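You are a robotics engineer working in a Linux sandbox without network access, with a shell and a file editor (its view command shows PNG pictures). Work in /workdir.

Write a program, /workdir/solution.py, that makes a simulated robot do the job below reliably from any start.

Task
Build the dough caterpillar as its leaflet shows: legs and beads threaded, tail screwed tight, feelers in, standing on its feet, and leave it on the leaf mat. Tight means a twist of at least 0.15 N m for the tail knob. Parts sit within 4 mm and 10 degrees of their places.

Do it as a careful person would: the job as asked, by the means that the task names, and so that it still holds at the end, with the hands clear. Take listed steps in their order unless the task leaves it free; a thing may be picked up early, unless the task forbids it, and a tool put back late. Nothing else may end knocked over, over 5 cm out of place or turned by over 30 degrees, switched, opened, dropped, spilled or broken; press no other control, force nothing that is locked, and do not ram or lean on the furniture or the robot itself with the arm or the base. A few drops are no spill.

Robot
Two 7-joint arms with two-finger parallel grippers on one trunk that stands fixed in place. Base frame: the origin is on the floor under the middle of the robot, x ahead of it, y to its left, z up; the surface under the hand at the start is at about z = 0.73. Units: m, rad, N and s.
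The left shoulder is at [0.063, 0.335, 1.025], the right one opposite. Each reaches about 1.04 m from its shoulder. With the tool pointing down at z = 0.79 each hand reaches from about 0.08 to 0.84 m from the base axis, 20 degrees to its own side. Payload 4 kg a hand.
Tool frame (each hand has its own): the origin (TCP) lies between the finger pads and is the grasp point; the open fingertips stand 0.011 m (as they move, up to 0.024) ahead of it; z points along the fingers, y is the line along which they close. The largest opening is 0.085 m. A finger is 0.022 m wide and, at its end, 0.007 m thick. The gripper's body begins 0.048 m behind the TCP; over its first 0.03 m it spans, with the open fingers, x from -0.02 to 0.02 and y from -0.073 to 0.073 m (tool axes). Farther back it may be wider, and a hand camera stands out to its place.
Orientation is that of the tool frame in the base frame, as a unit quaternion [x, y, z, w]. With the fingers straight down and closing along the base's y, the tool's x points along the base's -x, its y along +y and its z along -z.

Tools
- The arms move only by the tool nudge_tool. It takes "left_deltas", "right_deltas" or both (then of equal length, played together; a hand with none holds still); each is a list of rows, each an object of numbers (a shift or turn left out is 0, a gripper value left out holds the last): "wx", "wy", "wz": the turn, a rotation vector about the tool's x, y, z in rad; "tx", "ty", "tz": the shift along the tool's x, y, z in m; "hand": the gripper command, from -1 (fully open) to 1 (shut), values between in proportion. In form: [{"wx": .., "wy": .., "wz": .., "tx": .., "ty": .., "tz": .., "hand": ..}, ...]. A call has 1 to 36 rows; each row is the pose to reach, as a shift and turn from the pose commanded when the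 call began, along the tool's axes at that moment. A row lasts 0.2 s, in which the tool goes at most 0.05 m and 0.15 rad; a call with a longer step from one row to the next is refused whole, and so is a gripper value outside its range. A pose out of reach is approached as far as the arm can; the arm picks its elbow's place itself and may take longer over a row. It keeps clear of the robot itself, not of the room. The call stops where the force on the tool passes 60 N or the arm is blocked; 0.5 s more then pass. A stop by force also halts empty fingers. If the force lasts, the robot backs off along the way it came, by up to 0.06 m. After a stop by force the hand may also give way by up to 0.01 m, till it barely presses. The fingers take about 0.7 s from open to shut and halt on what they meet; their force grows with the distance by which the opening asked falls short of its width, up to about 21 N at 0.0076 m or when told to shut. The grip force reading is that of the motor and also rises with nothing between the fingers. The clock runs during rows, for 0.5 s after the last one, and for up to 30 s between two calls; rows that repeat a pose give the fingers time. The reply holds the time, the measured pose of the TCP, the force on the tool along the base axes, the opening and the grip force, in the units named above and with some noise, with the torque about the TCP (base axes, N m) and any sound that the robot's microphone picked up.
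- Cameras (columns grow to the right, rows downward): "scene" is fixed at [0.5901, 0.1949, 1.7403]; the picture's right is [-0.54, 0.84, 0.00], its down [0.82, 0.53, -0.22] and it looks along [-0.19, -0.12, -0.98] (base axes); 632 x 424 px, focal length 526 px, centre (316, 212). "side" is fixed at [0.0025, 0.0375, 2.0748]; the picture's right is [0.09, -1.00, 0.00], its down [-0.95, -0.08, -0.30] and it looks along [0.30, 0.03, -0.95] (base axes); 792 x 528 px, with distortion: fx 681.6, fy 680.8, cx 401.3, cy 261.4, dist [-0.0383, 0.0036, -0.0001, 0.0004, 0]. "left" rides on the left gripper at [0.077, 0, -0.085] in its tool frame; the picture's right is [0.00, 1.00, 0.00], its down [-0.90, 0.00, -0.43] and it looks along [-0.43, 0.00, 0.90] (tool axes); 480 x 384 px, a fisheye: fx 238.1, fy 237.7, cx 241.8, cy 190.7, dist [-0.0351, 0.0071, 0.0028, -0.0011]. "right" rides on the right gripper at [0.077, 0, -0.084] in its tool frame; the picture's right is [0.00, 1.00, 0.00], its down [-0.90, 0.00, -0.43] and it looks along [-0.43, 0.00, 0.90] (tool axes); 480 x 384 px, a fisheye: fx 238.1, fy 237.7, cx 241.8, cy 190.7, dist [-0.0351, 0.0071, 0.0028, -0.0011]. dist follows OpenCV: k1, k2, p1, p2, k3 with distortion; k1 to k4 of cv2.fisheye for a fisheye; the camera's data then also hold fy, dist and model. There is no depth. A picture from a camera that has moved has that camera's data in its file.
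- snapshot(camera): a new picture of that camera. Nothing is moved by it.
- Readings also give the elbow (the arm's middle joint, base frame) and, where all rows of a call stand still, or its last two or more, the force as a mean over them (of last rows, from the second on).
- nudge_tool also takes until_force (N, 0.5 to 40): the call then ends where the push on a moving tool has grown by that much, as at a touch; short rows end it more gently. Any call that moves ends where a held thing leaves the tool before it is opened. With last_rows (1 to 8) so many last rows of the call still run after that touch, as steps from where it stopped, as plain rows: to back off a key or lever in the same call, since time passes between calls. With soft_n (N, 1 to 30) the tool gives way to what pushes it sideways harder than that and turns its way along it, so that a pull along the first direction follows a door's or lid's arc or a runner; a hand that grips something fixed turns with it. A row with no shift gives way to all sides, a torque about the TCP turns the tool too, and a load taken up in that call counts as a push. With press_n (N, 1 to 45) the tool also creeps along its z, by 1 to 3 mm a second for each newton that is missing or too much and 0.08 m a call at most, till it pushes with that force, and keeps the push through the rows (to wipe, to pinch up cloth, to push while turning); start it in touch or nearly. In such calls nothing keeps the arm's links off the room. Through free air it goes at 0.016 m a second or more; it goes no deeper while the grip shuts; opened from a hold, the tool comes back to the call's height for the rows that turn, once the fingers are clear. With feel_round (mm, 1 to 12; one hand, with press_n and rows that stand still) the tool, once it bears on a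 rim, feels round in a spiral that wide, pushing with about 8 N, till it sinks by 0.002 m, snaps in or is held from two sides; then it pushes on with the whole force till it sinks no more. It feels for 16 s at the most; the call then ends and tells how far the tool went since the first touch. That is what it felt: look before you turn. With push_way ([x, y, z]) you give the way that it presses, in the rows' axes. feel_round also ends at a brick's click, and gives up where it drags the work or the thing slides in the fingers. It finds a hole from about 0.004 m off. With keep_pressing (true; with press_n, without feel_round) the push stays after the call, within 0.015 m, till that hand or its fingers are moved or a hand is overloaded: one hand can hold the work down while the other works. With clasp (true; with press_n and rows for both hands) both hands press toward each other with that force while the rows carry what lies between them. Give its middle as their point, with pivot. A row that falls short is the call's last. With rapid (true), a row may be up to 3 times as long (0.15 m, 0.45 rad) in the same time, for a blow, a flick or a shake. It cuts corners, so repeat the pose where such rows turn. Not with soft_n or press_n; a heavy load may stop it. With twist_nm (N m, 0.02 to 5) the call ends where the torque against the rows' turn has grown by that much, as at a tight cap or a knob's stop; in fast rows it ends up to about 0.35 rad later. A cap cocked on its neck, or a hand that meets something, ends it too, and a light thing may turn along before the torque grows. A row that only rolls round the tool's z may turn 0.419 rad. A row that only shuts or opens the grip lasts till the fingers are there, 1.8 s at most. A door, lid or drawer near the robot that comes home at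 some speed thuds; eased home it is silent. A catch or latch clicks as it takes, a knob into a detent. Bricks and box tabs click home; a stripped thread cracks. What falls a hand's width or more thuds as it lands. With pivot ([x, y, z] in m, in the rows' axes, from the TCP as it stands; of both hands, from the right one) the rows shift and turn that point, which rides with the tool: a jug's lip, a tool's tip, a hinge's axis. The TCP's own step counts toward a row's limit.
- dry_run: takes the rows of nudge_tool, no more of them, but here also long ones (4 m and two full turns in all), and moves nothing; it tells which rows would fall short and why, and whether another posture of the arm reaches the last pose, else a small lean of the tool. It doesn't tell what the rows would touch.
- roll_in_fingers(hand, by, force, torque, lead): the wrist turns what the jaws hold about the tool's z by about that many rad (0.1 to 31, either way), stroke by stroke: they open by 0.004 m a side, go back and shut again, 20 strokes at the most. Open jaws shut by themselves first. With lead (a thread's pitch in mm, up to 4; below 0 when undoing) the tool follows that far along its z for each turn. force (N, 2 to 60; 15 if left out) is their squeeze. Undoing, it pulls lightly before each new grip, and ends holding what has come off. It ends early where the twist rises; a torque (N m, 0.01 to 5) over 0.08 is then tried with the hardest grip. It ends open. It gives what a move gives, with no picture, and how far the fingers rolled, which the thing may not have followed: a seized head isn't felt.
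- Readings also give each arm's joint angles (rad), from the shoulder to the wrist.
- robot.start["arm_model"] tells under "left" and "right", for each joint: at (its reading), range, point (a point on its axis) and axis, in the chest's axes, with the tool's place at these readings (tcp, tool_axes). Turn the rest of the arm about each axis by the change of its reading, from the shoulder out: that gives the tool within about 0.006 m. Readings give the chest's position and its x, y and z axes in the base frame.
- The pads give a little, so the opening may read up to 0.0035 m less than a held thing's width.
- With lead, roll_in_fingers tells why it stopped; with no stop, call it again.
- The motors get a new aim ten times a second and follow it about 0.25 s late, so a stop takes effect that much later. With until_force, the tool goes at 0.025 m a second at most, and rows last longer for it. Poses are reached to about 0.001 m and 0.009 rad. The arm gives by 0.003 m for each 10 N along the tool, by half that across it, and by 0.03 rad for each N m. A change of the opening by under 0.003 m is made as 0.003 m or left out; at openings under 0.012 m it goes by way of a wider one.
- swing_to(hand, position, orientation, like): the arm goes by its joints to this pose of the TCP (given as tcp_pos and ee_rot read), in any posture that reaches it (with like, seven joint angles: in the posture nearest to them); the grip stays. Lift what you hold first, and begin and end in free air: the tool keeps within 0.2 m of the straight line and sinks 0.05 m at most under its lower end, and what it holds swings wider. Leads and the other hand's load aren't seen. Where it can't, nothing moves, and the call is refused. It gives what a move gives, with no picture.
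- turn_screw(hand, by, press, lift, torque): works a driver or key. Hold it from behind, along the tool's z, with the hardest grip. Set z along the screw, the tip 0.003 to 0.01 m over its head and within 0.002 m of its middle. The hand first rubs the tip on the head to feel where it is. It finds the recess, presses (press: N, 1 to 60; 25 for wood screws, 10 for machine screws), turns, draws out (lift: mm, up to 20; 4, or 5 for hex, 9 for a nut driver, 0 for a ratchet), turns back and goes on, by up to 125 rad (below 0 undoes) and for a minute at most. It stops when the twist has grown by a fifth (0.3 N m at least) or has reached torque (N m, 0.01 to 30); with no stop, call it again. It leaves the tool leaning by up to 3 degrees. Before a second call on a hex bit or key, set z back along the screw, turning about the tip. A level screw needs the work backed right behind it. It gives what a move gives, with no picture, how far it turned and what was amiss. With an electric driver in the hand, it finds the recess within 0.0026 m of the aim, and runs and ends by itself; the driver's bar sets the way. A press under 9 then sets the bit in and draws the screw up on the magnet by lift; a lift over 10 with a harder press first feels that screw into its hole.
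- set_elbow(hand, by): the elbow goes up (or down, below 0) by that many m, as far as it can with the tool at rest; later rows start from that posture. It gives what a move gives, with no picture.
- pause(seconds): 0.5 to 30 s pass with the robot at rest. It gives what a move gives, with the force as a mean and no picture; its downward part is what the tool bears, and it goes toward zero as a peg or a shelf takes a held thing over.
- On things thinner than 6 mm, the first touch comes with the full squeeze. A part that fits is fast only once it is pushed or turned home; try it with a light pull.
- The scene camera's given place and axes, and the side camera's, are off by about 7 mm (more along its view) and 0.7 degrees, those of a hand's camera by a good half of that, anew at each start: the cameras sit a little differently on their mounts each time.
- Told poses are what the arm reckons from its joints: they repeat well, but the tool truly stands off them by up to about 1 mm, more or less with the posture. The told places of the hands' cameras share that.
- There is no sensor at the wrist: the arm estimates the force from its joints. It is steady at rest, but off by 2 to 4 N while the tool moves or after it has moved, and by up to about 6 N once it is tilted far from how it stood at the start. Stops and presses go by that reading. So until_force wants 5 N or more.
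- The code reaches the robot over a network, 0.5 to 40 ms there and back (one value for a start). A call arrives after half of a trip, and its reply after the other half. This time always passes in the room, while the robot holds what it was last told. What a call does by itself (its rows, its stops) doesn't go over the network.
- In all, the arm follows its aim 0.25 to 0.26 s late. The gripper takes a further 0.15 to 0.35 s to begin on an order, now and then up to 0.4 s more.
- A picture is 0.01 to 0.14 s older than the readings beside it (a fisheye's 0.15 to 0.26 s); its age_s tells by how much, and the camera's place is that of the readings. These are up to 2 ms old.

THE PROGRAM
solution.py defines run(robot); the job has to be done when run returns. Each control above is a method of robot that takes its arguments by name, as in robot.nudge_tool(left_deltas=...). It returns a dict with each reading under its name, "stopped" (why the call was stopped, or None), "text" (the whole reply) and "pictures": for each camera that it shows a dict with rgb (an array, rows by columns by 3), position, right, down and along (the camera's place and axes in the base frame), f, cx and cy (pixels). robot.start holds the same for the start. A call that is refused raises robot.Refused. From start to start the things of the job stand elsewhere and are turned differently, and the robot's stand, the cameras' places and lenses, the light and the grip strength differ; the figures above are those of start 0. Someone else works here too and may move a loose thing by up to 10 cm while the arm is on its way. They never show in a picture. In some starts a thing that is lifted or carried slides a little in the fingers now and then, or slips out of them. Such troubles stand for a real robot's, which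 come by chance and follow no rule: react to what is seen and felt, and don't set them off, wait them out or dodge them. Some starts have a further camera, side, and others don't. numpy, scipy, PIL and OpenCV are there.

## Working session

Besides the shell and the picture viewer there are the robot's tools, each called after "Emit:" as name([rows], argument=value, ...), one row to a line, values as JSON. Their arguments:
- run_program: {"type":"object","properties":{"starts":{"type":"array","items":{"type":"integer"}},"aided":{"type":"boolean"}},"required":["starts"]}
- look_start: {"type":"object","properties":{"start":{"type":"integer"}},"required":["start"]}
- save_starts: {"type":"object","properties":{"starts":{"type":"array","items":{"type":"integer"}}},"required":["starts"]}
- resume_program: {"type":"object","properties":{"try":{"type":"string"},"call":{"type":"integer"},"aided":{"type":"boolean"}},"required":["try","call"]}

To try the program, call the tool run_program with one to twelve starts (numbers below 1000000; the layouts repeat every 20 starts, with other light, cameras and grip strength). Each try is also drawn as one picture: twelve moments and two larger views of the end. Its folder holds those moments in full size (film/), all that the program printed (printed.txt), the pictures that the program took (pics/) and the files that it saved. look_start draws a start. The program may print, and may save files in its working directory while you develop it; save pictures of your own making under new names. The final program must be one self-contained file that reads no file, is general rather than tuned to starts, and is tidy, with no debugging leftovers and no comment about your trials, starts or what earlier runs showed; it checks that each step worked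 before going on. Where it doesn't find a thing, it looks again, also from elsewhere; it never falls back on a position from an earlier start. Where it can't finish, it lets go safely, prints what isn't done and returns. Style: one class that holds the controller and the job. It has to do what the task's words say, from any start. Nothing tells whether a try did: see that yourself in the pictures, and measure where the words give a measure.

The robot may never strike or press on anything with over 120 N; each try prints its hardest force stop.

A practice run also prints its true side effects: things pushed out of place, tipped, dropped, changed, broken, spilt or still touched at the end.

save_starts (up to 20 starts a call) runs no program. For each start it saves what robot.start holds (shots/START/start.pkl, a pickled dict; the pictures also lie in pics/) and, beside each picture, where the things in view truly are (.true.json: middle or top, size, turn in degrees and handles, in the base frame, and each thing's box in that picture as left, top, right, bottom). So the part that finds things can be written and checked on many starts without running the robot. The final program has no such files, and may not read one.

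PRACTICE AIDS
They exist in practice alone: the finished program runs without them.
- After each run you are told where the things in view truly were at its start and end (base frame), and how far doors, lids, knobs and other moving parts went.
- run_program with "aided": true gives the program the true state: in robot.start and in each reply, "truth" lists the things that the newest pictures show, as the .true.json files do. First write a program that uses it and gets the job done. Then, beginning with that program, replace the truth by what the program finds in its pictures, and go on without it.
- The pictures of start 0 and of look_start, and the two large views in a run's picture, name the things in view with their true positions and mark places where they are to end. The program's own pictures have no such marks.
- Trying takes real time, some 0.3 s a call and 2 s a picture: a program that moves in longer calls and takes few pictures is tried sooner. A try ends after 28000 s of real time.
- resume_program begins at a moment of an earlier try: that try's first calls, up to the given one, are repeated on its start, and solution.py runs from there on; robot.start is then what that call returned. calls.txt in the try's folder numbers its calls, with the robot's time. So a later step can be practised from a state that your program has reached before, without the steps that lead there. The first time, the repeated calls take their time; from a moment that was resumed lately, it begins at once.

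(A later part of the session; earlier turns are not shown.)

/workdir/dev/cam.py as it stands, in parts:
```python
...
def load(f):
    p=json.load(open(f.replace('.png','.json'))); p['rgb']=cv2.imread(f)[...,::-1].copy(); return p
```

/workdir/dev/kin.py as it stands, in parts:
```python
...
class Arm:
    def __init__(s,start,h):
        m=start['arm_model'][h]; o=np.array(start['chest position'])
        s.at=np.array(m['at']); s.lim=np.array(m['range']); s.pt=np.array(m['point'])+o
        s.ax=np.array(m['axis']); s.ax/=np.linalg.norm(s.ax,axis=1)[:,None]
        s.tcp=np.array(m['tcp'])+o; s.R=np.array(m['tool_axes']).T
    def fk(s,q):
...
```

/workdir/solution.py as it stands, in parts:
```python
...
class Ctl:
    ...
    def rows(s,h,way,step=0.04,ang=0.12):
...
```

```bash
cd /workdir; cat > dev/base2.py <<'E'
import numpy as np, cv2, time, pickle
from scipy.spatial.transform import Rotation as Rot
D=np.radians
def Rz(a): return Rot.from_rotvec([0,0,a]).as_matrix()
def Ry(a): return Rot.from_rotvec([0,a,0]).as_matrix()
def Rx(a): return Rot.from_rotvec([a,0,0]).as_matrix()
DOWN=np.diag([-1.,1,-1])
def tilt(head,t): return Rz(D(head))@Ry(-D(t))@DOWN
def extra(r): return [l for l in r['text'].split('\n') if not l.startswith(('left_','right_','chest','t:')) and 'joints allow' not in l]
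class Ctl:
    def __init__(s, robot):
        s.r=robot; s.last=robot.start; s.n=0
        if 'left_tcp_pos' not in s.last: s.last=robot.pause(seconds=0.5)
        s.cmd={h:s.pose(h) for h in('left','right')}
    def pose(s,h): return np.array(s.last[h+'_tcp_pos']), Rot.from_quat(s.last[h+'_ee_rot']).as_matrix()
    def call(s,name,**k):
        r=getattr(s.r,name)(**k)
        if 'left_tcp_pos' in r: s.last=r
        return r
    def sync(s,h): s.cmd[h]=s.pose(h)
    def enc(s,h,poses):
        p0,R0=s.cmd[h]; rows=[]
        for pi,Ri in poses:
            t=R0.T@(pi-p0); w=Rot.from_matrix(R0.T@Ri).as_rotvec()
            rows.append(dict(zip(('tx','ty','tz','wx','wy','wz'),map(float,np.r_[t,w]))))
        return rows
    def path(s,h,way,step=0.04,ang=0.12,quiet=False,**k):
        p,R=s.cmd[h]; ps=[]
        for q,Q in way:
            q=np.array(q,float); Q=R if Q is None else Q
            rv=Rot.from_matrix(R.T@Q).as_rotvec()
            n=max(1,int(np.ceil(max(np.linalg.norm(q-p)/step,np.linalg.norm(rv)/ang))))
            ps+=[(p+(q-p)*i/n,R@Rot.from_rotvec(rv*i/n).as_matrix()) for i in range(1,n+1)]
            p,R=q,Q
        while ps:
            m=int(min(36,2.4/ang)); c,ps=ps[:m],ps[m:]
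            r=s.call('nudge_tool',**{h+'_deltas':s.enc(h,c)},**k); s.cmd[h]=c[-1]
            if r['stopped'] or np.linalg.norm(s.pose(h)[0]-c[-1][0])>0.008: print('STOP',r['stopped'],extra(r)); s.sync(h); break
        q,Q=s.pose(h)
        if not quiet: print(h,'to',np.round(p,4),'err',np.round((q-p)*1000,1),np.round(np.degrees(Rot.from_matrix(Q@R.T).as_rotvec()),2),'J',s.last[h+'_joint angles'],'F',s.last[h+'_contact_force'],extra(r))
        return r
    def move(s,h,p,R=None,**k): return s.path(h,[(p,R)],**k)
    def hand(s,h,w):
        r=s.call('nudge_tool',**{h+'_deltas':[{'hand':float(np.clip(1-2*w/0.085,-1,1))}]})
        print(h,'grip',w,'->',r[h+'_gripper_width'],r[h+'_finger_force'],extra(r)); return r
    def snap(s,cam,tag=''):
        r=s.call('snapshot',camera=cam); p=r['pictures'][cam]
        pickle.dump((p,{k:v for k,v in s.last.items() if k!='pictures'},r.get('truth')),open(f'snap_{s.n:03d}_{cam}_{tag}.pkl','wb')); s.n+=1
        s.truth=r.get('truth'); return p
    def still(s,h,tag=''):
        s.call('pause',seconds=0.5); return s.snap(h,tag)
    def near(s,xy,r=0.08):
        return [(t['name'][:6],t['centre'],t['yaw'],t['tilt']) for t in s.truth if 'tilt' in t and np.hypot(*(np.array(t['centre'][:2])-xy[:2]))<r]
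    def up(s,h):
        r=s.call('set_elbow',hand=h,by=0.3); print(h,'elbow',r[h+'_elbow'],r[h+'_joint angles'],extra(r))
E
cat > dev/ex7.py <<'E'
def run(robot):
    c=Ctl(robot)
    hd=np.array([0.524,-0.005,0]); hy=-6; Z=np.array([0,0,1.])
    u=lambda a:np.array([np.cos(D(a)),np.sin(D(a)),0])
    print(robot.dry_run(right_deltas=[{'tx':-0.1},{'tx':-0.6}])['text'])
    c.up('left'); c.up('right')
    c.path('left',[([0.40,0.33,1.05],tilt(90,0))])
    def thread(h,P,head,t,head2,off,w,wg,zrest,half,leg):
        # P: middle of the part's hole; off: TCP - P in heading frame
        while True:
            R=tilt(head,t); R2=tilt(head2,t); o=Rz(D(head))@off; o2=Rz(D(head2))@off
            hh=c.cmdh[h]; n=int(abs(head-hh)/60)+1; p=c.cmd[h][0]; q=P+o+0.16*Z
            c.path(h,[(p+(q-p)*i/n,tilt(hh+(head-hh)*i/n,t)) for i in range(1,n+1)]); c.hand(h,w+0.02); c.move(h,P+o+0.04*Z); c.still(h,'above')
            c.move(h,P+o,step=0.015); c.still(h,'pre'); c.hand(h,wg); c.move(h,P+o+0.06*Z,step=0.02); c.still(h,'held'); print('   held',c.near(P,0.03))
            side=hd-0.07*u(0)
            n=int(abs(head-head2)/30)+1; a=P+0.06*Z; b=side+0.86*Z
            r=c.path(h,[(a+(b-a)*i/n+Rz(D(head+(head2-head)*i/n))@off,tilt(head+(head2-head)*i/n,t)) for i in range(1,n+1)]+[(side+(1.005+half)*Z+o2,R2)],step=0.03)
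            if not r['stopped']: r=c.move(h,hd+(1.003+half)*Z+o2,step=0.01)
            c.cmdh[h]=head2
            if not r['stopped']: break
            c.path(h,[([0.40,c.cmd[h][0][1],1.08],None)]); c.still(h); print(c.truth)
            T=[t_ for t_ in c.truth if t_['name']==('leg piece' if leg else 'dough bead') and t_['centre'][2]<0.755]
            t_=min(T,key=lambda t_:np.linalg.norm(np.array(t_['centre'])-side-0.74*Z)); print('again',t_); P=np.array(t_['centre'])
            if leg: P=P-0.01*u(t_['yaw'])
        c.still(h,'over')
        for dx,dy in [(0,0),(1,0),(-1,0),(0,1),(0,-1),(1,1),(-1,1),(1,-1),(-1,-1),(2,0),(-2,0)]:
            d=np.array([dx,dy,0])*0.001
            c.move(h,hd+d+(1.000+half)*Z+o2,quiet=True); f0=c.last[h+'_contact_force'][2]
            c.move(h,hd+d+(0.992+half)*Z+o2,step=0.002)
            if c.last[h+'_contact_force'][2]-f0<5: break
        zend=max(zrest+0.002,0.952-off[2] if t==0 else 0)
        c.move(h,hd+d+0.965*Z+o2,step=0.004,until_force=7); c.still(h,'on')
        if zend<0.965: c.move(h,hd+d+zend*Z+o2,step=0.005,until_force=7)
        c.still(h,'low'); print(c.near(hd))
        c.hand(h,w+0.015)
        p=c.cmd[h][0]
        if t: c.path(h,[(p-0.075*u(head2)+0.01*Z,None),(p-0.075*u(head2)+0.06*Z,None)],step=0.02)
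        else: c.path(h,[(np.r_[p[:2],1.04],None),(np.r_[p[:2],1.04]+[-0.12,0.05 if h=='left' else -0.05,0],None)],step=0.02)
        c.still(h,'after'); print(c.near(hd))
    c.cmdh={'left':90,'right':0}
    def off_t(t,fwd,z): # TCP offset from the tool point (0,0,z) lying fwd of the hole
        return np.array([fwd,0,0])-tilt(0,t)[:,2]*z
    legT=np.array([-0.009-(0.0225*np.sin(D(35))-0.011*np.cos(D(35))),0,0.0247+0.001-0.005])
    thread('right',np.array([0.357,0.102,0.735])-0.01*u(-11),-11,35,hy,legT,0.028,0,0.779,0.005,True)
    thread('right',np.array([0.356,-0.029,0.748]),-20,35,-20,off_t(35,0,0.010),0.044,0.039,0.802,0.018,False)
    thread('right',np.array([0.504,-0.218,0.748]),-45,35,-20,off_t(35,0,0.010),0.044,0.039,0.838,0.018,False)
    thread('right',np.array([0.337,-0.226,0.735])-0.01*u(-5),-185,0,hy-180,np.array([0.0075,0,0.0195]),0.028,0,0.861,0.005,True)
    thread('right',np.array([0.379,-0.119,0.748]),-90,0,-90,off_t(0,0,0.012),0.044,0.039,0.884,0.018,False)
    c.move('right',[0.42,-0.25,1.0])
    thread('left',np.array([0.315,0.179,0.748]),90,0,90,off_t(0,0,0.012),0.044,0.039,0.920,0.018,False)
    thread('left',np.array([0.366,0.314,0.735])-0.01*u(188),188,0,hy,np.array([-0.0075,0,0.0195]),0.028,0,0.943,0.005,True)
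    thread('left',np.array([0.44,0.284,0.748]),90,0,90,off_t(0,0,0.012),0.044,0.039,0.966,0.018,False)
E
cat dev/base2.py dev/ex7.py > solution.py
```

```text
(no output)
```

Emit:
run_program(starts=[0], aided=true)

```text
start 0: the program ran to its end; ended at 247 s after 246 calls; force stops 0; side effects: none; picture: runs/008_start0/film.png
truly, at the start (base frame, m): leaf mat top [0.535, 0.04, 0.732], turned -90.0 degrees; caterpillar head middle [0.524, -0.005, 0.864], turned -6.0 degrees; leg piece middle [0.357, 0.102, 0.735], turned -11.0 degrees; dough bead middle [0.356, -0.029, 0.748], turned 95.0 degrees; dough bead middle [0.44, 0.284, 0.748], turned 97.0 degrees; leg piece middle [0.337, -0.226, 0.735], turned -5.0 degrees; dough bead middle [0.379, -0.119, 0.748], turned 86.0 degrees; dough bead middle [0.315, 0.179, 0.748], turned 64.0 degrees; leg piece middle [0.366, 0.314, 0.735], turned -172.0 degrees; dough bead middle [0.504, -0.218, 0.748], turned 91.0 degrees; feeler middle [0.559, 0.361, 0.765], turned 104.0 degrees; feeler middle [0.571, 0.314, 0.765], turned 104.0 degrees; tail knob middle [0.619, -0.203, 0.747], turned -69.0 degrees; feeler block middle [0.565, 0.338, 0.741], turned -76.0 degrees; door lever middle [0.088, 0.522, 1.021], turned to -0.0 degrees (shut 0.0, open 40.0); dough caterpillar leaflet middle [0.756, 0.077, 0.863], turned -89.0 degrees
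truly, at the end (base frame, m): leaf mat top [0.535, 0.04, 0.732], turned -90.0 degrees; caterpillar head middle [0.537, -0.003, 0.864], turned -19.0 degrees; leg piece middle [0.357, 0.102, 0.735], turned -11.0 degrees; dough bead middle [0.346, -0.028, 0.748], turned 97.0 degrees; dough bead middle [0.44, 0.284, 0.748], turned 97.0 degrees; leg piece middle [0.337, -0.226, 0.735], turned -5.0 degrees; dough bead middle [0.4, -0.084, 0.748], turned 74.0 degrees; dough bead middle [0.315, 0.179, 0.748], turned 64.0 degrees; leg piece middle [0.384, 0.308, 0.735], turned -173.0 degrees; dough bead middle [0.409, -0.036, 0.751], turned -90.0 degrees; feeler middle [0.559, 0.361, 0.765], turned 104.0 degrees; feeler middle [0.571, 0.314, 0.765], turned 104.0 degrees; tail knob middle [0.619, -0.203, 0.747], turned -69.0 degrees; feeler block middle [0.565, 0.338, 0.741], turned -76.0 degrees; heart middle [0.467, -0.383, 0.739], turned -80.0 degrees; dough star middle [0.373, -0.395, 0.739], turned -105.0 degrees
truly, parts that move: door lever turns from 0 (shut) to 40 (open) degrees: -0 at the start, -0 to -0 on the way, -0 at the end
 is at the shoulder); short by 0.031 m and 0.052 rad)']
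left to [ 0.454 -0.005  1.035] err [ -16.4  290.6 -214.8] [ -0.82  -0.33 -23.41] J [0.859, 1.628, 2.068, 2.073, -1.377, 2.047, -3.06] F [-1.8, 0.6, -1.1] ['left hand out of reach, approached as far as the arm can: row 1 (row 1: joint 6, 7 at its end (1 is at the shoulder); short by 0.031 m and 0.052 rad)']
STOP None ['left hand out of reach, approached as far as the arm can: row 1 (row 1: joint 6, 7 at its end (1 is at the shoulder); short by 0.007 m and 0.0 rad)']
left to [ 0.524 -0.005  1.033] err [ -86.5  288.8 -210.1] [0. 0. 0.] J [0.864, 1.623, 2.073, 2.072, -1.37, 2.049, -3.063] F [-0.3, 0.8, -1.8] ['left hand out of reach, approached as far as the arm can: row 1 (row 1: joint 6, 7 at its end (1 is at the shoulder); short by 0.007 m and 0.0 rad)']
STOP None ['left hand out of reach, approached as far as the arm can: row 1 (row 1: joint 6, 7 at its end (1 is at the shoulder); short by 0.034 m and 0.0 rad)']
STOP None ['left hand out of reach, approached as far as the arm can: row 4 (row 4: joint 6, 7 at its end (1 is at the shoulder); short by 0.004 m and 0.0 rad)']
left to [ 0.524 -0.005  1.022] err [ -86.1  283.8 -194.2] [-0.54 -0.22 -0.47] J [0.871, 1.609, 2.079, 2.07, -1.363, 2.053, -3.06] F [0.1, -0.2, -0.6] ['left hand out of reach, approached as far as the arm can: row 4 (row 4: joint 6, 7 at its end (1 is at the shoulder); short by 0.004 m and 0.0 rad)']
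STOP None ['left hand out of reach, approached as far as the arm can: row 2 (row 2: joint 6, 7 at its end (1 is at the shoulder); short by 0.005 m and 0.0 rad)']
left to [ 0.524 -0.005  0.977] err [ -86.1  281.7 -147.2] [ 0.   -0.01 -0.51] J [0.876, 1.604, 2.08, 2.066, -1.36, 2.053, -3.058] F [-0.3, 0.3, 0.5] ['left hand out of reach, approached as far as the arm can: row 2 (row 2: joint 6, 7 at its end (1 is at the shoulder); short by 0.005 m and 0.0 rad)']
[('caterp', [0.537, -0.003, 0.864], -19.0, 0)]
left grip 0.059 -> 0.059 0.1 []
STOP None ['left hand out of reach, approached as far as the arm can: row 5 (row 5: joint 6, 7 at its end (1 is at the shoulder); short by 0.01 m and 0.0 rad)']
left to [0.3179 0.3267 1.04  ] err [ 118.1  -48.7 -124. ] [-0.04 -0.16  0.16] J [0.878, 1.408, 2.173, 1.962, -1.171, 2.063, -3.058] F [-0.2, -0.3, -1.4] ['left hand out of reach, approached as far as the arm can: row 5 (row 5: joint 6, 7 at its end (1 is at the shoulder); short by 0.01 m and 0.0 rad)']
[('caterp', [0.537, -0.003, 0.864], -19.0, 0)]
```

```bash
cd /workdir; cut -c1-300 runs/008*/printed.txt | sed 's/ err \(\[[^]]*\]\) \[[^]]*\]/ \1/' | head -70
```

```text
right hand would fall short: row 2 (row 2: joint 4 at its end (1 is at the shoulder); short by 0.328 m and 0.0 rad; no clear posture reaches the last pose from here)
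left elbow [0.1889, 0.3089, 1.425] [0.209, 0.307, 0.529, 1.538, -0.157, 1.337, -2.806] ['left hand out of reach, approached as far as the arm can: row 1']
right elbow [0.1721, -0.2249, 1.416] [0.787, 0.375, -0.016, 1.496, 0.009, 1.272, 2.337] ['right hand out of reach, approached as far as the arm can: row 1']
STOP None ['left hand out of reach, approached as far as the arm can: row 11 (row 11: the arm would meet the other arm; short by 0.005 m and 0.07 rad)']
left to [0.4  0.33 1.05] [20.9 18.7 -2.4] J [0.808, 1.045, 2.185, 1.728, -0.885, 1.991, -3.058] F [0.6, 0.3, -0.4] ['left hand out of reach, approached as far as the arm can: row 11 (row 11: the arm would meet the other arm; short by 0.005 m and 0.07 rad)']
STOP None ['right hand out of reach, approached as far as the arm can: row 1 (row 1: the arm would meet the other arm; short by 0.026 m and 0.105 rad)']
right to [0.3345 0.1064 0.9157] [  41.5 -110.4   98.3] J [0.787, 0.375, -0.016, 1.496, 0.009, 1.272, 2.337] F [0.5, -0.2, 0.1] ['right hand out of reach, approached as far as the arm can: row 1 (row 1: the arm would meet the other arm; short by 0.026 m and 0.105 rad)']
right grip 0.048 -> 0.0479 0.1 []
STOP None ['right hand out of reach, approached as far as the arm can: row 1 (row 1: the arm would meet the other arm; short by 0.035 m and 0.0 rad)']
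right to [0.3345 0.1064 0.7957] [  41.5 -110.4  218.3] J [0.787, 0.375, -0.016, 1.496, 0.009, 1.272, 2.337] F [0.4, -0.2, 0.1] ['right hand out of reach, approached as far as the arm can: row 1 (row 1: the arm would meet the other arm; short by 0.035 m and 0.0 rad)']
STOP None ['right hand out of reach, approached as far as the arm can: row 1 (row 1: the arm would meet the other arm; short by 0.015 m and 0.0 rad)']
right to [0.3345 0.1064 0.7557] [  41.5 -110.4  258.3] J [0.787, 0.375, -0.016, 1.496, 0.009, 1.272, 2.337] F [0.3, -0.2, -0.1] ['right hand out of reach, approached as far as the arm can: row 1 (row 1: the arm would meet the other arm; short by 0.015 m and 0.0 rad)']
right grip 0 -> 0.0 16.8 []
STOP None ['right hand out of reach, approached as far as the arm can: row 1 (row 1: the arm would meet the other arm; short by 0.019 m and 0.0 rad)']
right to [0.3345 0.1064 0.8157] [  41.5 -110.4  198.3] J [0.787, 0.375, -0.016, 1.496, 0.009, 1.272, 2.337] F [0.3, -0.1, 0.0] ['right hand out of reach, approached as far as the arm can: row 1 (row 1: the arm would meet the other arm; short by 0.019 m and 0.0 rad)']
   held [('leg pi', [0.357, 0.102, 0.735], -11.0, 0)]
STOP None ['right hand out of reach, approached as far as the arm can: row 1 (row 1: the arm would meet the other arm; short by 0.025 m and 0.105 rad)']
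right to [ 0.4412 -0.0037  1.0307] [-65.2  -0.3 -16.7] J [0.787, 0.375, -0.016, 1.496, 0.009, 1.272, 2.337] F [0.3, -0.3, -0.1] ['right hand out of reach, approached as far as the arm can: row 1 (row 1: the arm would meet the other arm; short by 0.025 m and 0.105 rad)']
STOP None ['right hand out of reach, approached as far as the arm can: row 2 (row 2: the arm would meet the other arm; short by 0.004 m and 0.0 rad)']
right to [ 0.5112 -0.0037  1.0287] [-119.8   -1.2  -13. ] J [0.764, 0.398, -0.014, 1.456, 0.007, 1.29, 2.365] F [-0.6, 1.0, -0.9] ['right hand out of reach, approached as far as the arm can: row 2 (row 2: the arm would meet the other arm; short by 0.004 m and 0.0 rad)']
STOP None ['right hand out of reach, approached as far as the arm can: row 1 (row 1: the arm would meet the other arm; short by 0.03 m and 0.0 rad)']
STOP None ['right hand out of reach, approached as far as the arm can: row 4 (row 4: the arm would meet the other arm; short by 0.004 m and 0.0 rad)']
right to [ 0.5112 -0.0037  1.0177] [-114.9   -0.5   -2.1] J [0.136, 1.14, -1.909, 1.421, 1.168, 1.941, 1.436] F [-0.7, 0.3, 0.7] ['right hand out of reach, approached as far as the arm can: row 4 (row 4: the arm would meet the other arm; short by 0.004 m and 0.0 rad)']
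right to [ 0.5112 -0.0037  0.9857] [-0.5 -0.8 -0.1] J [0.115, 1.093, -1.583, 1.129, 1.138, 1.782, 1.85] F [-0.4, 0.6, 0.6] []
STOP stopped in row 20 (right hand): the force on the tool changed by as much as was asked; the commanded pose now lies on the row's line, as far along as the tool got ["stopped in row 20 (right hand): the force on the tool changed by as much as was asked; the commanded pose now lies on the row's li
right to [ 0.5112 -0.0037  0.8017] [-0.5  0.3 96.2] J [0.079, 1.208, -1.536, 1.288, 1.216, 1.639, 1.772] F [0.6, 0.5, 0.5] ["stopped in row 20 (right hand): the force on the tool changed by as much as was asked; the commanded pose now lies on the row's line, as far along as t
[('caterp', [0.529, -0.004, 0.865], -7.0, 2)]
right grip 0.043 -> 0.0428 0.0 []
right to [0.4361 0.0044 0.9579] [-0.3 -0.3  0.1] J [0.093, 1.075, -1.599, 1.41, 1.087, 1.67, 1.611] F [-0.2, 1.1, -0.4] []
[('caterp', [0.527, -0.004, 0.865], -7.0, 1)]
STOP None ['right hand out of reach, approached as far as the arm can: row 1 (row 1: the arm would meet the other arm; short by 0.004 m and 0.035 rad)']
right to [ 0.3506 -0.027   0.9162] [75.1 27.1 35.9] J [0.089, 1.038, -1.578, 1.511, 1.115, 1.623, 1.491] F [1.8, 0.8, -0.6] ['right hand out of reach, approached as far as the arm can: row 1 (row 1: the arm would meet the other arm; short by 0.004 m and 0.035 rad)']
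right grip 0.064 -> 0.0641 0.1 []
STOP None ['right hand out of reach, approached as far as the arm can: row 1 (row 1: the arm would meet the other arm; short by 0.032 m and 0.0 rad)']
right to [ 0.3506 -0.027   0.7962] [ 73.5  26.1 153.4] J [0.087, 1.038, -1.576, 1.522, 1.115, 1.616, 1.485] F [1.9, 1.1, 0.0] ['right hand out of reach, approached as far as the arm can: row 1 (row 1: the arm would meet the other arm; short by 0.032 m and 0.0 rad)']
STOP None ['right hand out of reach, approached as far as the arm can: row 1 (row 1: the arm would meet the other arm; short by 0.015 m and 0.0 rad)']
right to [ 0.3506 -0.027   0.7562] [ 73.5  26.3 193.5] J [0.087, 1.038, -1.576, 1.522, 1.115, 1.616, 1.485] F [1.9, 1.3, 0.1] ['right hand out of reach, approached as far as the arm can: row 1 (row 1: the arm would meet the other arm; short by 0.015 m and 0.0 rad)']
right grip 0.039 -> 0.0389 0.1 []
STOP None ['right hand out of reach, approached as far as the arm can: row 1 (row 1: the arm would meet the other arm; short by 0.019 m and 0.0 rad)']
right to [ 0.3506 -0.027   0.8162] [ 73.5  26.3 133.5] J [0.087, 1.038, -1.576, 1.522, 1.115, 1.616, 1.485] F [1.9, 1.1, 0.0] ['right hand out of reach, approached as far as the arm can: row 1 (row 1: the arm would meet the other arm; short by 0.019 m and 0.0 rad)']
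   held [('dough ', [0.356, -0.029, 0.748], 95.0, 0)]
STOP None ['right hand out of reach, approached as far as the arm can: row 1 (row 1: the arm would meet the other arm; short by 0.014 m and 0.105 rad)']
right to [ 0.4486 -0.003   1.0312] [-24.5   2.3 -81.5] J [0.087, 1.038, -1.576, 1.522, 1.115, 1.616, 1.485] F [1.9, 1.2, 0.0] ['right hand out of reach, approached as far as the arm can: row 1 (row 1: the arm would meet the other arm; short by 0.014 m and 0.105 rad)']
right to [ 0.5186 -0.003   1.0292] [ 0.4  0.  -0.5] J [0.148, 0.983, -1.499, 1.065, 1.093, 1.78, 1.862] F [-0.6, 0.9, -0.4] []
right to [ 0.5186 -0.003   1.0182] [-0.4  0.2 -0.6] J [0.138, 0.991, -1.494, 1.098, 1.094, 1.754, 1.847] F [1.1, 0.9, 0.5] []
right to [ 0.5186 -0.003   0.9732] [ 0.2  0.1 -0.2] J [0.11, 1.045, -1.482, 1.199, 1.126, 1.676, 1.794] F [1.3, 1.5, 0.9] []
STOP stopped in row 8 (right hand): the force on the tool changed by as much as was asked; the commanded pose now lies on the row's line, as far along as the tool got ["stopped in row 8 (right hand): the force on the tool changed by as much as was asked; the commanded pose now lies on the row's line
right to [ 0.5186 -0.003   0.8122] [1.000e-01 4.000e-01 1.337e+02] J [0.101, 1.07, -1.452, 1.25, 1.136, 1.62, 1.77] F [0.4, -0.7, 0.5] ["stopped in row 8 (right hand): the force on the tool changed by as much as was asked; the commanded pose now lies on the row's line, as far along as
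[('caterp', [0.524, -0.004, 0.864], -7.0, 0)]
right grip 0.059 -> 0.0587 0.1 []
right to [0.4482 0.0231 1.0059] [-0.1  0.1  0.6] J [0.171, 0.956, -1.511, 1.281, 1.042, 1.693, 1.641] F [0.9, 1.7, -1.7] []
[('caterp', [0.524, -0.005, 0.864], -7.0, 0)]
right to [ 0.4999 -0.2139  0.9162] [-0.  -0.2  0.6] J [-0.089, 0.81, -1.199, 1.927, 1.335, 1.499, 0.721] F [0.7, 1.5, -1.5] []
right grip 0.064 -> 0.0641 0.0 []
right to [ 0.4999 -0.2139  0.7962] [-0.2 -0.5  0.3] J [0.017, 1.042, -1.016, 2.009, 1.562, 1.428, 0.466] F [1.9, 2.2, -0.8] []
right to [ 0.4999 -0.2139  0.7562] [-0.9 -1.   0.5] J [0.047, 1.119, -0.949, 2.014, 1.641, 1.401, 0.394] F [0.1, 1.7, -1.4] []
right grip 0.039 -> 0.04 2.4 []
right to [ 0.4999 -0.2139  0.8162] [-0.5 -0.6  1. ] J [-0.002, 0.998, -1.047, 2.005, 1.52, 1.433, 0.506] F [0.7, 3.1, -2.1] []
   held [('dough ', [0.503, -0.219, 0.807], 90.0, 0)]
STOP None ['right hand out of reach, approached as far as the arm can: row 9 (row 9: the arm would meet the other arm; short by 0.025 m and 0.0 rad)']
right to [ 0.4486 -0.003   1.0312] [  -0.     0.3 -160.1] J [0.396, 0.986, -1.152, 1.791, 1.471, 1.536, 0.75] F [2.0, -0.1, -2.0] ['right hand out of reach, approached as far as the arm can: row 9 (row 9: the arm would meet the other arm; short by 0.025 m and 0.0 rad)']
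STOP None ['right hand out of reach, approached as far as the arm can: row 1 (row 1: the arm would meet the other arm; short by 0.01 m and 0.0 rad)']
right to [ 0.5186 -0.003   1.0292] [ -69.8    0.  -158. ] J [0.394, 0.986, -1.152, 1.792, 1.471, 1.534, 0.75] F [2.0, -0.2, -2.1] ['right hand out of reach, approached as far as the arm can: row 1 (row 1: the arm would meet the other arm; short by 0.01 m and 0.0 rad)']
STOP None ['right hand out of reach, approached as far as the arm can: row 1 (row 1: the arm would meet the other arm; short by 0.034 m and 0.0 rad)']
STOP None ['right hand out of reach, approached as far as the arm can: row 2 (row 2: the arm would meet the other arm; short by 0.004 m and 0.0 rad)']
right to [ 0.5186 -0.003   1.0182] [-6.980e+01 -1.000e-01 -1.471e+02] J [0.394, 0.986, -1.152, 1.792, 1.471, 1.536, 0.75] F [2.1, -0.1, -1.9] ['right hand out of reach, approached as far as the arm can: row 2 (row 2: the arm would meet the other arm; short by 0.004 m and 0.0 rad)']
STOP None ['right hand out of reach, approached as far as the arm can: row 1 (row 1: the arm would meet the other arm; short by 0.004 m and 0.0 rad)']
right to [ 0.5186 -0.003   0.9732] [-6.980e+01 -1.000e-01 -1.021e+02] J [0.394, 0.986, -1.152, 1.792, 1.471, 1.536, 0.75] F [2.1, -0.2, -1.9] ['right hand out of reach, approached as far as the arm can: row 1 (row 1: the arm would meet the other arm; short by 0.004 m and 0.0 rad)']
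STOP None ['right hand out of reach, approached as far as the arm can: row 3 (row 3: the arm would meet the other arm; short by 0.005 m and 0.0 rad)']
right to [ 0.5186 -0.003   0.8482] [-60.8  -0.8  18.7] J [0.319, 1.312, -1.546, 1.778, 1.73, 1.957, 0.77] F [0.5, -0.4, -1.6] ['right hand out of reach, approached as far as the arm can: row 3 (row 3: the arm would meet the other arm; short by 0.005 m and 0.0 rad)']
```

```bash
cd /workdir; cat > dev/k2.py <<'E'
import numpy as np, cv2, time, pickle
from types import SimpleNamespace as Record
from scipy.spatial.transform import Rotation
DEG=np.pi/180
UP=np.array([0,0,1.]); DOWN=np.diag([-1.,1,-1])
def rot(v):
    v=np.asarray(v,float)
    return Rotation.from_rotvec(v.reshape(-1,3)).as_matrix().reshape(v.shape[:-1]+(3,3))
def rotvec(R):
    return Rotation.from_matrix(R.reshape(-1,3,3)).as_rotvec().reshape(R.shape[:-2]+(3,))
def yawed(a): return rot(np.asarray(a)[...,None]*UP)
def wrap(a): return (a+np.pi)%(2*np.pi)-np.pi
def along(a): return np.array([np.cos(a),np.sin(a),0.])
def aim(heading,lean=0.): return yawed(heading)@rot([0,-lean,0])@DOWN
def heading_of(R): return np.arctan2(-R[...,0,1],R[...,1,1])
def T(R): return np.swapaxes(R,-1,-2)
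def between(p0,R0,p1,R1,turn,s):
    """pose at share s"""
    rest=rotvec(T(R0)@yawed(-turn)@R1)
    return p0+(p1-p0)*s, yawed(turn*s)@R0@rot(rest*s)
def arm_model(start,h):
    m=start['arm_model'][h]; o=np.array(start['chest position']); ax=np.array(m['axis'])
    return Record(at=np.array(m['at']),limits=np.array(m['range']),points=np.array(m['point'])+o,axes=ax/np.linalg.norm(ax,axis=1)[:,None],tcp=np.array(m['tcp'])+o,R=Rotation.from_matrix(np.array(m['tool_axes']).T).as_matrix())
def forward(arm,q):
    turns=rot((q-arm.at)[...,None]*arm.axes)
    R=np.broadcast_to(np.eye(3),q.shape[:-1]+(3,3)); t=np.zeros(q.shape[:-1]+(3,)); P=[];A=[]
    for i in range(7):
        p=R@arm.points[i]+t; P.append(p); A.append(R@arm.axes[i])
        R=R@turns[...,i,:,:]; t=p-R@arm.points[i]
    return R@arm.tcp+t,R@arm.R,np.stack(P,-2),np.stack(A,-2)
def follow(arm,q,p1,R1,turn,steps=24):
    p0,R0,_,_=forward(arm,q); strain=np.zeros(len(q))
    for k in list(range(1,steps+1))+[steps]:
        p,R=between(p0,R0,p1,R1,turn,k/steps)
        x,Q,P,A=forward(arm,q)
        e=np.concatenate([p-x,rotvec(R@T(Q))],-1)
        J=np.concatenate([np.cross(A,x[:,None]-P),A],-1)
        q=q+(J@np.linalg.solve(T(J)@J+1e-4*np.eye(6),e[...,None]))[...,0]
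        room=np.minimum(q-arm.limits[:,0],arm.limits[:,1]-q)
        s=np.maximum(0,1-room/np.array([.4,.3,.4,.25,.4,.25,.45])).max(1)
        s=np.maximum(s,(0.6-q[:,3])/0.4); s=np.maximum(s,0.6*(1-abs(q[:,5])/0.35))
        s=np.maximum(s,(P[:,3:,1].max(1)-0.41)/0.04)
        strain=np.maximum(strain,s)
    miss=np.linalg.norm(forward(arm,q)[0]-p1,axis=-1)
    return q,strain+miss/0.01
def best_turn(arm,q,p1,R1):
    n=len(q); short=wrap(heading_of(R1)-heading_of(forward(arm,q)[1]))
    turn=np.r_[short,short-np.where(short>0,2,-2)*np.pi]
    two=lambda a:np.concatenate([a,a])
    q2,s=follow(arm,two(q),two(p1),two(R1),turn)
    k=np.arange(n)+n*(s[n:]+0.05*abs(turn[n:])+0.2<s[:n]+0.05*abs(turn[:n]))
    return turn[k],q2[k],s[k]
E
cat > dev/t_k2.py <<'E'
import sys,json,glob; sys.path.insert(0,'dev')
from k2 import *
np.set_printoptions(precision=2,suppress=True,linewidth=200)
def truth(s):
    Tt={}
    for f in sorted(glob.glob(f'shots/{s}/pics/*.true.json')):
        for t in json.load(open(f))['things']: Tt[(t['name'],tuple(t.get('centre',t.get('top'))))]=t
    return list(Tt.values())
if __name__=='__main__':
  st=pickle.load(open('shots/0/start.pkl','rb'))
  arms={h:arm_model(st,h) for h in('left','right')}
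  def elbow_up(h,p,R):
    a=arms[h]; q=np.array([[0,0.5,0,1.6,0,1.0,0]]); 
    t,q,s=best_turn(a,q,np.array([p]),R[None]); return q
  home={'left':elbow_up('left',[0.42,0.33,1.05],aim(-np.pi)),'right':elbow_up('right',[0.42,-0.28,1.05],aim(-np.pi))}
  print(home,[forward(arms[h],home[h])[2][0,3] for h in home])
  def seq(h,poses,q=None):
    q=home[h] if q is None else q; out=[]
    for p,R in poses:
        t,q,s=best_turn(arms[h],q,np.array([p]),R[None]); out.append(f'{s[0]:.2f}({np.degrees(t[0]):.0f})')
    return ' '.join(out),q
  t0=time.time()
  for S,hy in (((0.50,0.0),0),((0.50,0.0),-15),((0.49,0.03),10)):
    print('S',S,hy)
    for s in (0,3,7,12,13,19):
      Tt=truth(s); legs=sorted([t for t in Tt if t['name']=='leg piece'],key=lambda t:t['centre'][1])
      def op(h,t,flip,lean):
        c=np.array(t['centre']); R=aim((t['yaw']+flip)*DEG,lean*DEG); R2=aim((hy+flip)*DEG,lean*DEG)
        return seq(h,[(c+[0,0,.14],R),(c+[0,0,.02],R),([S[0]-.06,S[1],.84],R2),([*S,1.035],R2),([*S,.8 if lean else .95],R2)])
      print(s,'A tilt',*op('right',legs[1],0,35),'\n   B',*op('right',legs[0],180,0),'\n   C',*op('left',legs[2],0,0))
  print(time.time()-t0)
E
python3 dev/t_k2.py
```

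```text
{'left': array([[-0.01,  0.14, -0.01,  1.7 ,  0.  ,  1.31,  0.  ]]), 'right': array([[ 0.1 ,  0.14, -0.04,  1.69,  0.01,  1.31, -0.14]])} [array([0.12, 0.34, 1.44]), array([ 0.12, -0.33,  1.44])]
S (0.5, 0.0) 0
0 A tilt 0.00(169) 0.00(-0) 0.00(11) 0.00(-0) 0.00(-0) [[ 0.68  0.77 -0.32  1.94  1.58  0.67  0.86]] 
   B 0.00(-5) 0.29(-0) 0.22(5) 0.00(0) 0.00(-0) [[ 0.61  0.65 -0.05  1.25  0.03  1.24 -0.66]] 
   C 0.00(8) 0.23(0) 0.19(-188) 0.00(-0) 0.00(-0) [[ 0.19  0.83 -0.96  1.23  0.66  1.39  2.04]]
3 A tilt 0.00(147) 0.00(0) 0.00(33) 0.00(-0) 0.00(-0) [[ 0.68  0.77 -0.32  1.94  1.58  0.67  0.86]] 
   B 0.00(57) 0.13(-0) 0.08(-57) 0.00(-0) 0.00(-0) [[ 0.7   0.64  0.11  1.26 -0.07  1.24 -0.59]] 
   C 0.00(-35) 0.00(0) 0.00(-145) 0.00(-0) 0.00(-0) [[ 0.26  0.77 -0.77  1.24  0.52  1.33  2.13]]
7 A tilt 0.00(151) 0.00(-0) 0.00(29) 0.00(-0) 0.00(-0) [[ 0.68  0.77 -0.32  1.94  1.58  0.67  0.86]] 
   B 0.00(25) 0.00(0) 0.00(-25) 0.00(-0) 0.00(-0) [[ 0.71  0.64  0.12  1.26 -0.08  1.24 -0.58]] 
   C 0.00(-34) 0.22(0) 0.18(-146) 0.00(-0) 0.00(-0) [[ 0.24  0.79 -0.83  1.24  0.57  1.35  2.11]]
12 A tilt 0.00(160) 0.00(-0) 0.00(20) 0.00(-0) 0.00(-0) [[ 0.68  0.77 -0.31  1.94  1.58  0.67  0.86]] 
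   B 0.00(21) 0.24(-0) 0.19(-21) 0.00(-0) 0.00(-0) [[ 0.68  0.64  0.08  1.26 -0.05  1.24 -0.6 ]] 
   C 0.00(-7) 0.24(0) 0.20(-173) 0.00(-0) 0.00(-0) [[ 0.2   0.83 -0.96  1.23  0.66  1.39  2.04]]
13 A tilt 0.00(180) 0.00(-0) 0.00(-0) 0.00(-0) 0.00(-0) [[ 0.68  0.77 -0.32  1.94  1.58  0.67  0.86]] 
   B 0.00(4) 0.00(-0) 0.00(-4) 0.00(0) 0.00(-0) [[ 0.63  0.64 -0.02  1.26  0.01  1.24 -0.65]] 
   C 0.00(8) 0.02(-0) 0.00(-188) 0.00(-0) 0.00(-0) [[ 0.2   0.82 -0.94  1.23  0.64  1.38  2.06]]
19 A tilt 0.00(164) 0.00(-0) 0.00(16) 0.00(-0) 0.00(-0) [[ 0.68  0.77 -0.31  1.94  1.58  0.67  0.86]] 
   B 0.00(25) 0.41(-0) 0.30(-25) 0.00(-0) 0.00(-0) [[ 0.66  0.64  0.04  1.26 -0.02  1.24 -0.62]] 
   C 0.00(-6) 0.24(-0) 0.21(-174) 0.00(-0) 0.00(-0) [[ 0.23  0.8  -0.87  1.23  0.59  1.36  2.09]]
S (0.5, 0.0) -15
0 A tilt 0.00(169) 0.00(-0) 0.00(-4) 0.00(-0) 0.00(-0) [[ 0.72  0.83 -0.35  1.79  1.33  0.85  0.85]] 
   B 0.00(-5) 0.29(-0) 0.22(-10) 0.00(0) 0.00(-0) [[ 0.66  0.64  0.04  1.26 -0.03  1.24 -0.88]] 
   C 0.00(8) 0.23(0) 0.19(-203) 0.00(-0) 0.00(-0) [[ 0.17  0.86 -1.03  1.23  0.71  1.42  2.27]]
3 A tilt 0.00(147) 0.00(0) 0.00(18) 0.00(-0) 0.00(-0) [[ 0.72  0.83 -0.35  1.79  1.33  0.85  0.85]] 
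   B 0.00(57) 0.13(-0) 0.08(-72) 0.00(-0) 0.00(-0) [[ 0.75  0.64  0.2   1.26 -0.13  1.25 -0.81]] 
   C 0.00(-35) 0.00(0) 0.00(-160) 0.00(-0) 0.00(-0) [[ 0.23  0.79 -0.85  1.24  0.58  1.35  2.36]]
7 A tilt 0.00(151) 0.00(-0) 0.00(14) 0.00(-0) 0.00(-0) [[ 0.72  0.83 -0.35  1.79  1.33  0.85  0.85]] 
   B 0.00(25) 0.00(0) 0.00(-40) 0.00(-0) 0.00(-0) [[ 0.75  0.64  0.21  1.26 -0.13  1.25 -0.81]] 
   C 0.00(-34) 0.22(0) 0.18(-161) 0.00(-0) 0.00(-0) [[ 0.21  0.81 -0.9   1.23  0.62  1.37  2.33]]
12 A tilt 0.00(160) 0.00(-0) 0.00(5) 0.00(-0) 0.00(-0) [[ 0.73  0.82 -0.34  1.79  1.33  0.84  0.86]] 
   B 0.00(21) 0.24(-0) 0.19(-36) 0.00(-0) 0.00(-0) [[ 0.73  0.64  0.17  1.26 -0.11  1.25 -0.82]] 
   C 0.00(-7) 0.24(0) 0.20(-188) 0.00(-0) 0.00(-0) [[ 0.18  0.86 -1.02  1.23  0.71  1.42  2.27]]
13 A tilt 0.00(180) 0.00(-0) 0.00(-15) 0.00(-0) 0.00(-0) [[ 0.72  0.83 -0.35  1.79  1.33  0.85  0.85]] 
   B 0.00(4) 0.00(-0) 0.00(-19) 0.00(0) 0.00(-0) [[ 0.68  0.64  0.07  1.26 -0.04  1.24 -0.87]] 
   C 0.00(8) 0.02(-0) 0.00(-203) 0.00(-0) 0.00(-0) [[ 0.18  0.85 -1.    1.23  0.7   1.41  2.29]]
19 A tilt 0.00(164) 0.00(-0) 0.00(1) 0.00(-0) 0.00(-0) [[ 0.73  0.83 -0.34  1.79  1.33  0.84  0.86]] 
   B 0.00(25) 0.41(-0) 0.30(-40) 0.00(-0) 0.00(-0) [[ 0.71  0.64  0.13  1.26 -0.08  1.24 -0.84]] 
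   C 0.00(-6) 0.24(-0) 0.21(-189) 0.00(-0) 0.00(-0) [[ 0.2   0.83 -0.94  1.23  0.65  1.38  2.32]]
S (0.49, 0.03) 10
0 A tilt 0.00(169) 0.00(-0) 0.00(21) 0.00(-0) 0.00(-0) [[ 0.68  0.77 -0.33  1.95  1.7   0.61  0.89]] 
   B 0.00(-5) 0.29(-0) 0.22(15) 0.00(0) 0.00(0) [[ 0.64  0.67 -0.1   1.21  0.07  1.26 -0.57]] 
   C 0.00(8) 0.23(0) 0.19(-178) 0.00(-0) 0.00(-0) [[ 0.13  0.77 -0.94  1.34  0.62  1.33  1.9 ]]
3 A tilt 0.00(147) 0.00(0) 0.00(43) 0.00(-0) 0.00(-0) [[ 0.68  0.77 -0.33  1.95  1.7   0.61  0.89]] 
   B 0.00(57) 0.13(-0) 0.08(-47) 0.00(-0) 0.00(-0) [[ 0.72  0.67  0.06  1.21 -0.04  1.26 -0.49]] 
   C 0.00(-35) 0.00(0) 0.00(-135) 0.00(-0) 0.00(-0) [[ 0.21  0.7  -0.75  1.35  0.48  1.27  2.  ]]
7 A tilt 0.00(151) 0.00(-0) 0.00(39) 0.00(-0) 0.00(-0) [[ 0.68  0.77 -0.33  1.95  1.7   0.61  0.89]] 
   B 0.00(25) 0.00(0) 0.00(-15) 0.00(0) 0.00(-0) [[ 0.73  0.67  0.07  1.21 -0.04  1.26 -0.49]] 
   C 0.00(-34) 0.22(0) 0.18(-136) 0.00(-0) 0.00(-0) [[ 0.18  0.72 -0.81  1.34  0.52  1.29  1.97]]
12 A tilt 0.00(160) 0.00(-0) 0.00(30) 0.00(-0) 0.00(-0) [[ 0.69  0.77 -0.32  1.95  1.7   0.6   0.89]] 
   B 0.00(21) 0.24(-0) 0.19(-11) 0.00(0) 0.00(-0) [[ 0.71  0.67  0.03  1.21 -0.02  1.26 -0.51]] 
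   C 0.00(-7) 0.24(0) 0.20(-163) 0.00(-0) 0.00(-0) [[ 0.13  0.77 -0.94  1.34  0.62  1.33  1.9 ]]
13 A tilt 0.00(180) 0.00(-0) 0.00(10) 0.00(-0) 0.00(-0) [[ 0.68  0.77 -0.33  1.95  1.7   0.61  0.89]] 
   B 0.00(4) 0.00(-0) 0.00(6) 0.00(0) 0.00(0) [[ 0.66  0.67 -0.07  1.21  0.05  1.26 -0.55]] 
   C 0.00(8) 0.02(-0) 0.00(-178) 0.00(-0) 0.00(-0) [[ 0.14  0.76 -0.92  1.34  0.6   1.32  1.91]]
19 A tilt 0.00(164) 0.00(-0) 0.00(26) 0.00(-0) 0.00(-0) [[ 0.69  0.77 -0.32  1.95  1.7   0.6   0.89]] 
   B 0.00(25) 0.41(-0) 0.30(-15) 0.00(-0) 0.00(-0) [[ 0.69  0.67 -0.02  1.21  0.01  1.26 -0.53]] 
   C 0.00(-6) 0.24(-0) 0.21(-164) 0.00(-0) 0.00(-0) [[ 0.16  0.73 -0.84  1.34  0.55  1.3   1.95]]
1.3709664344787598
```

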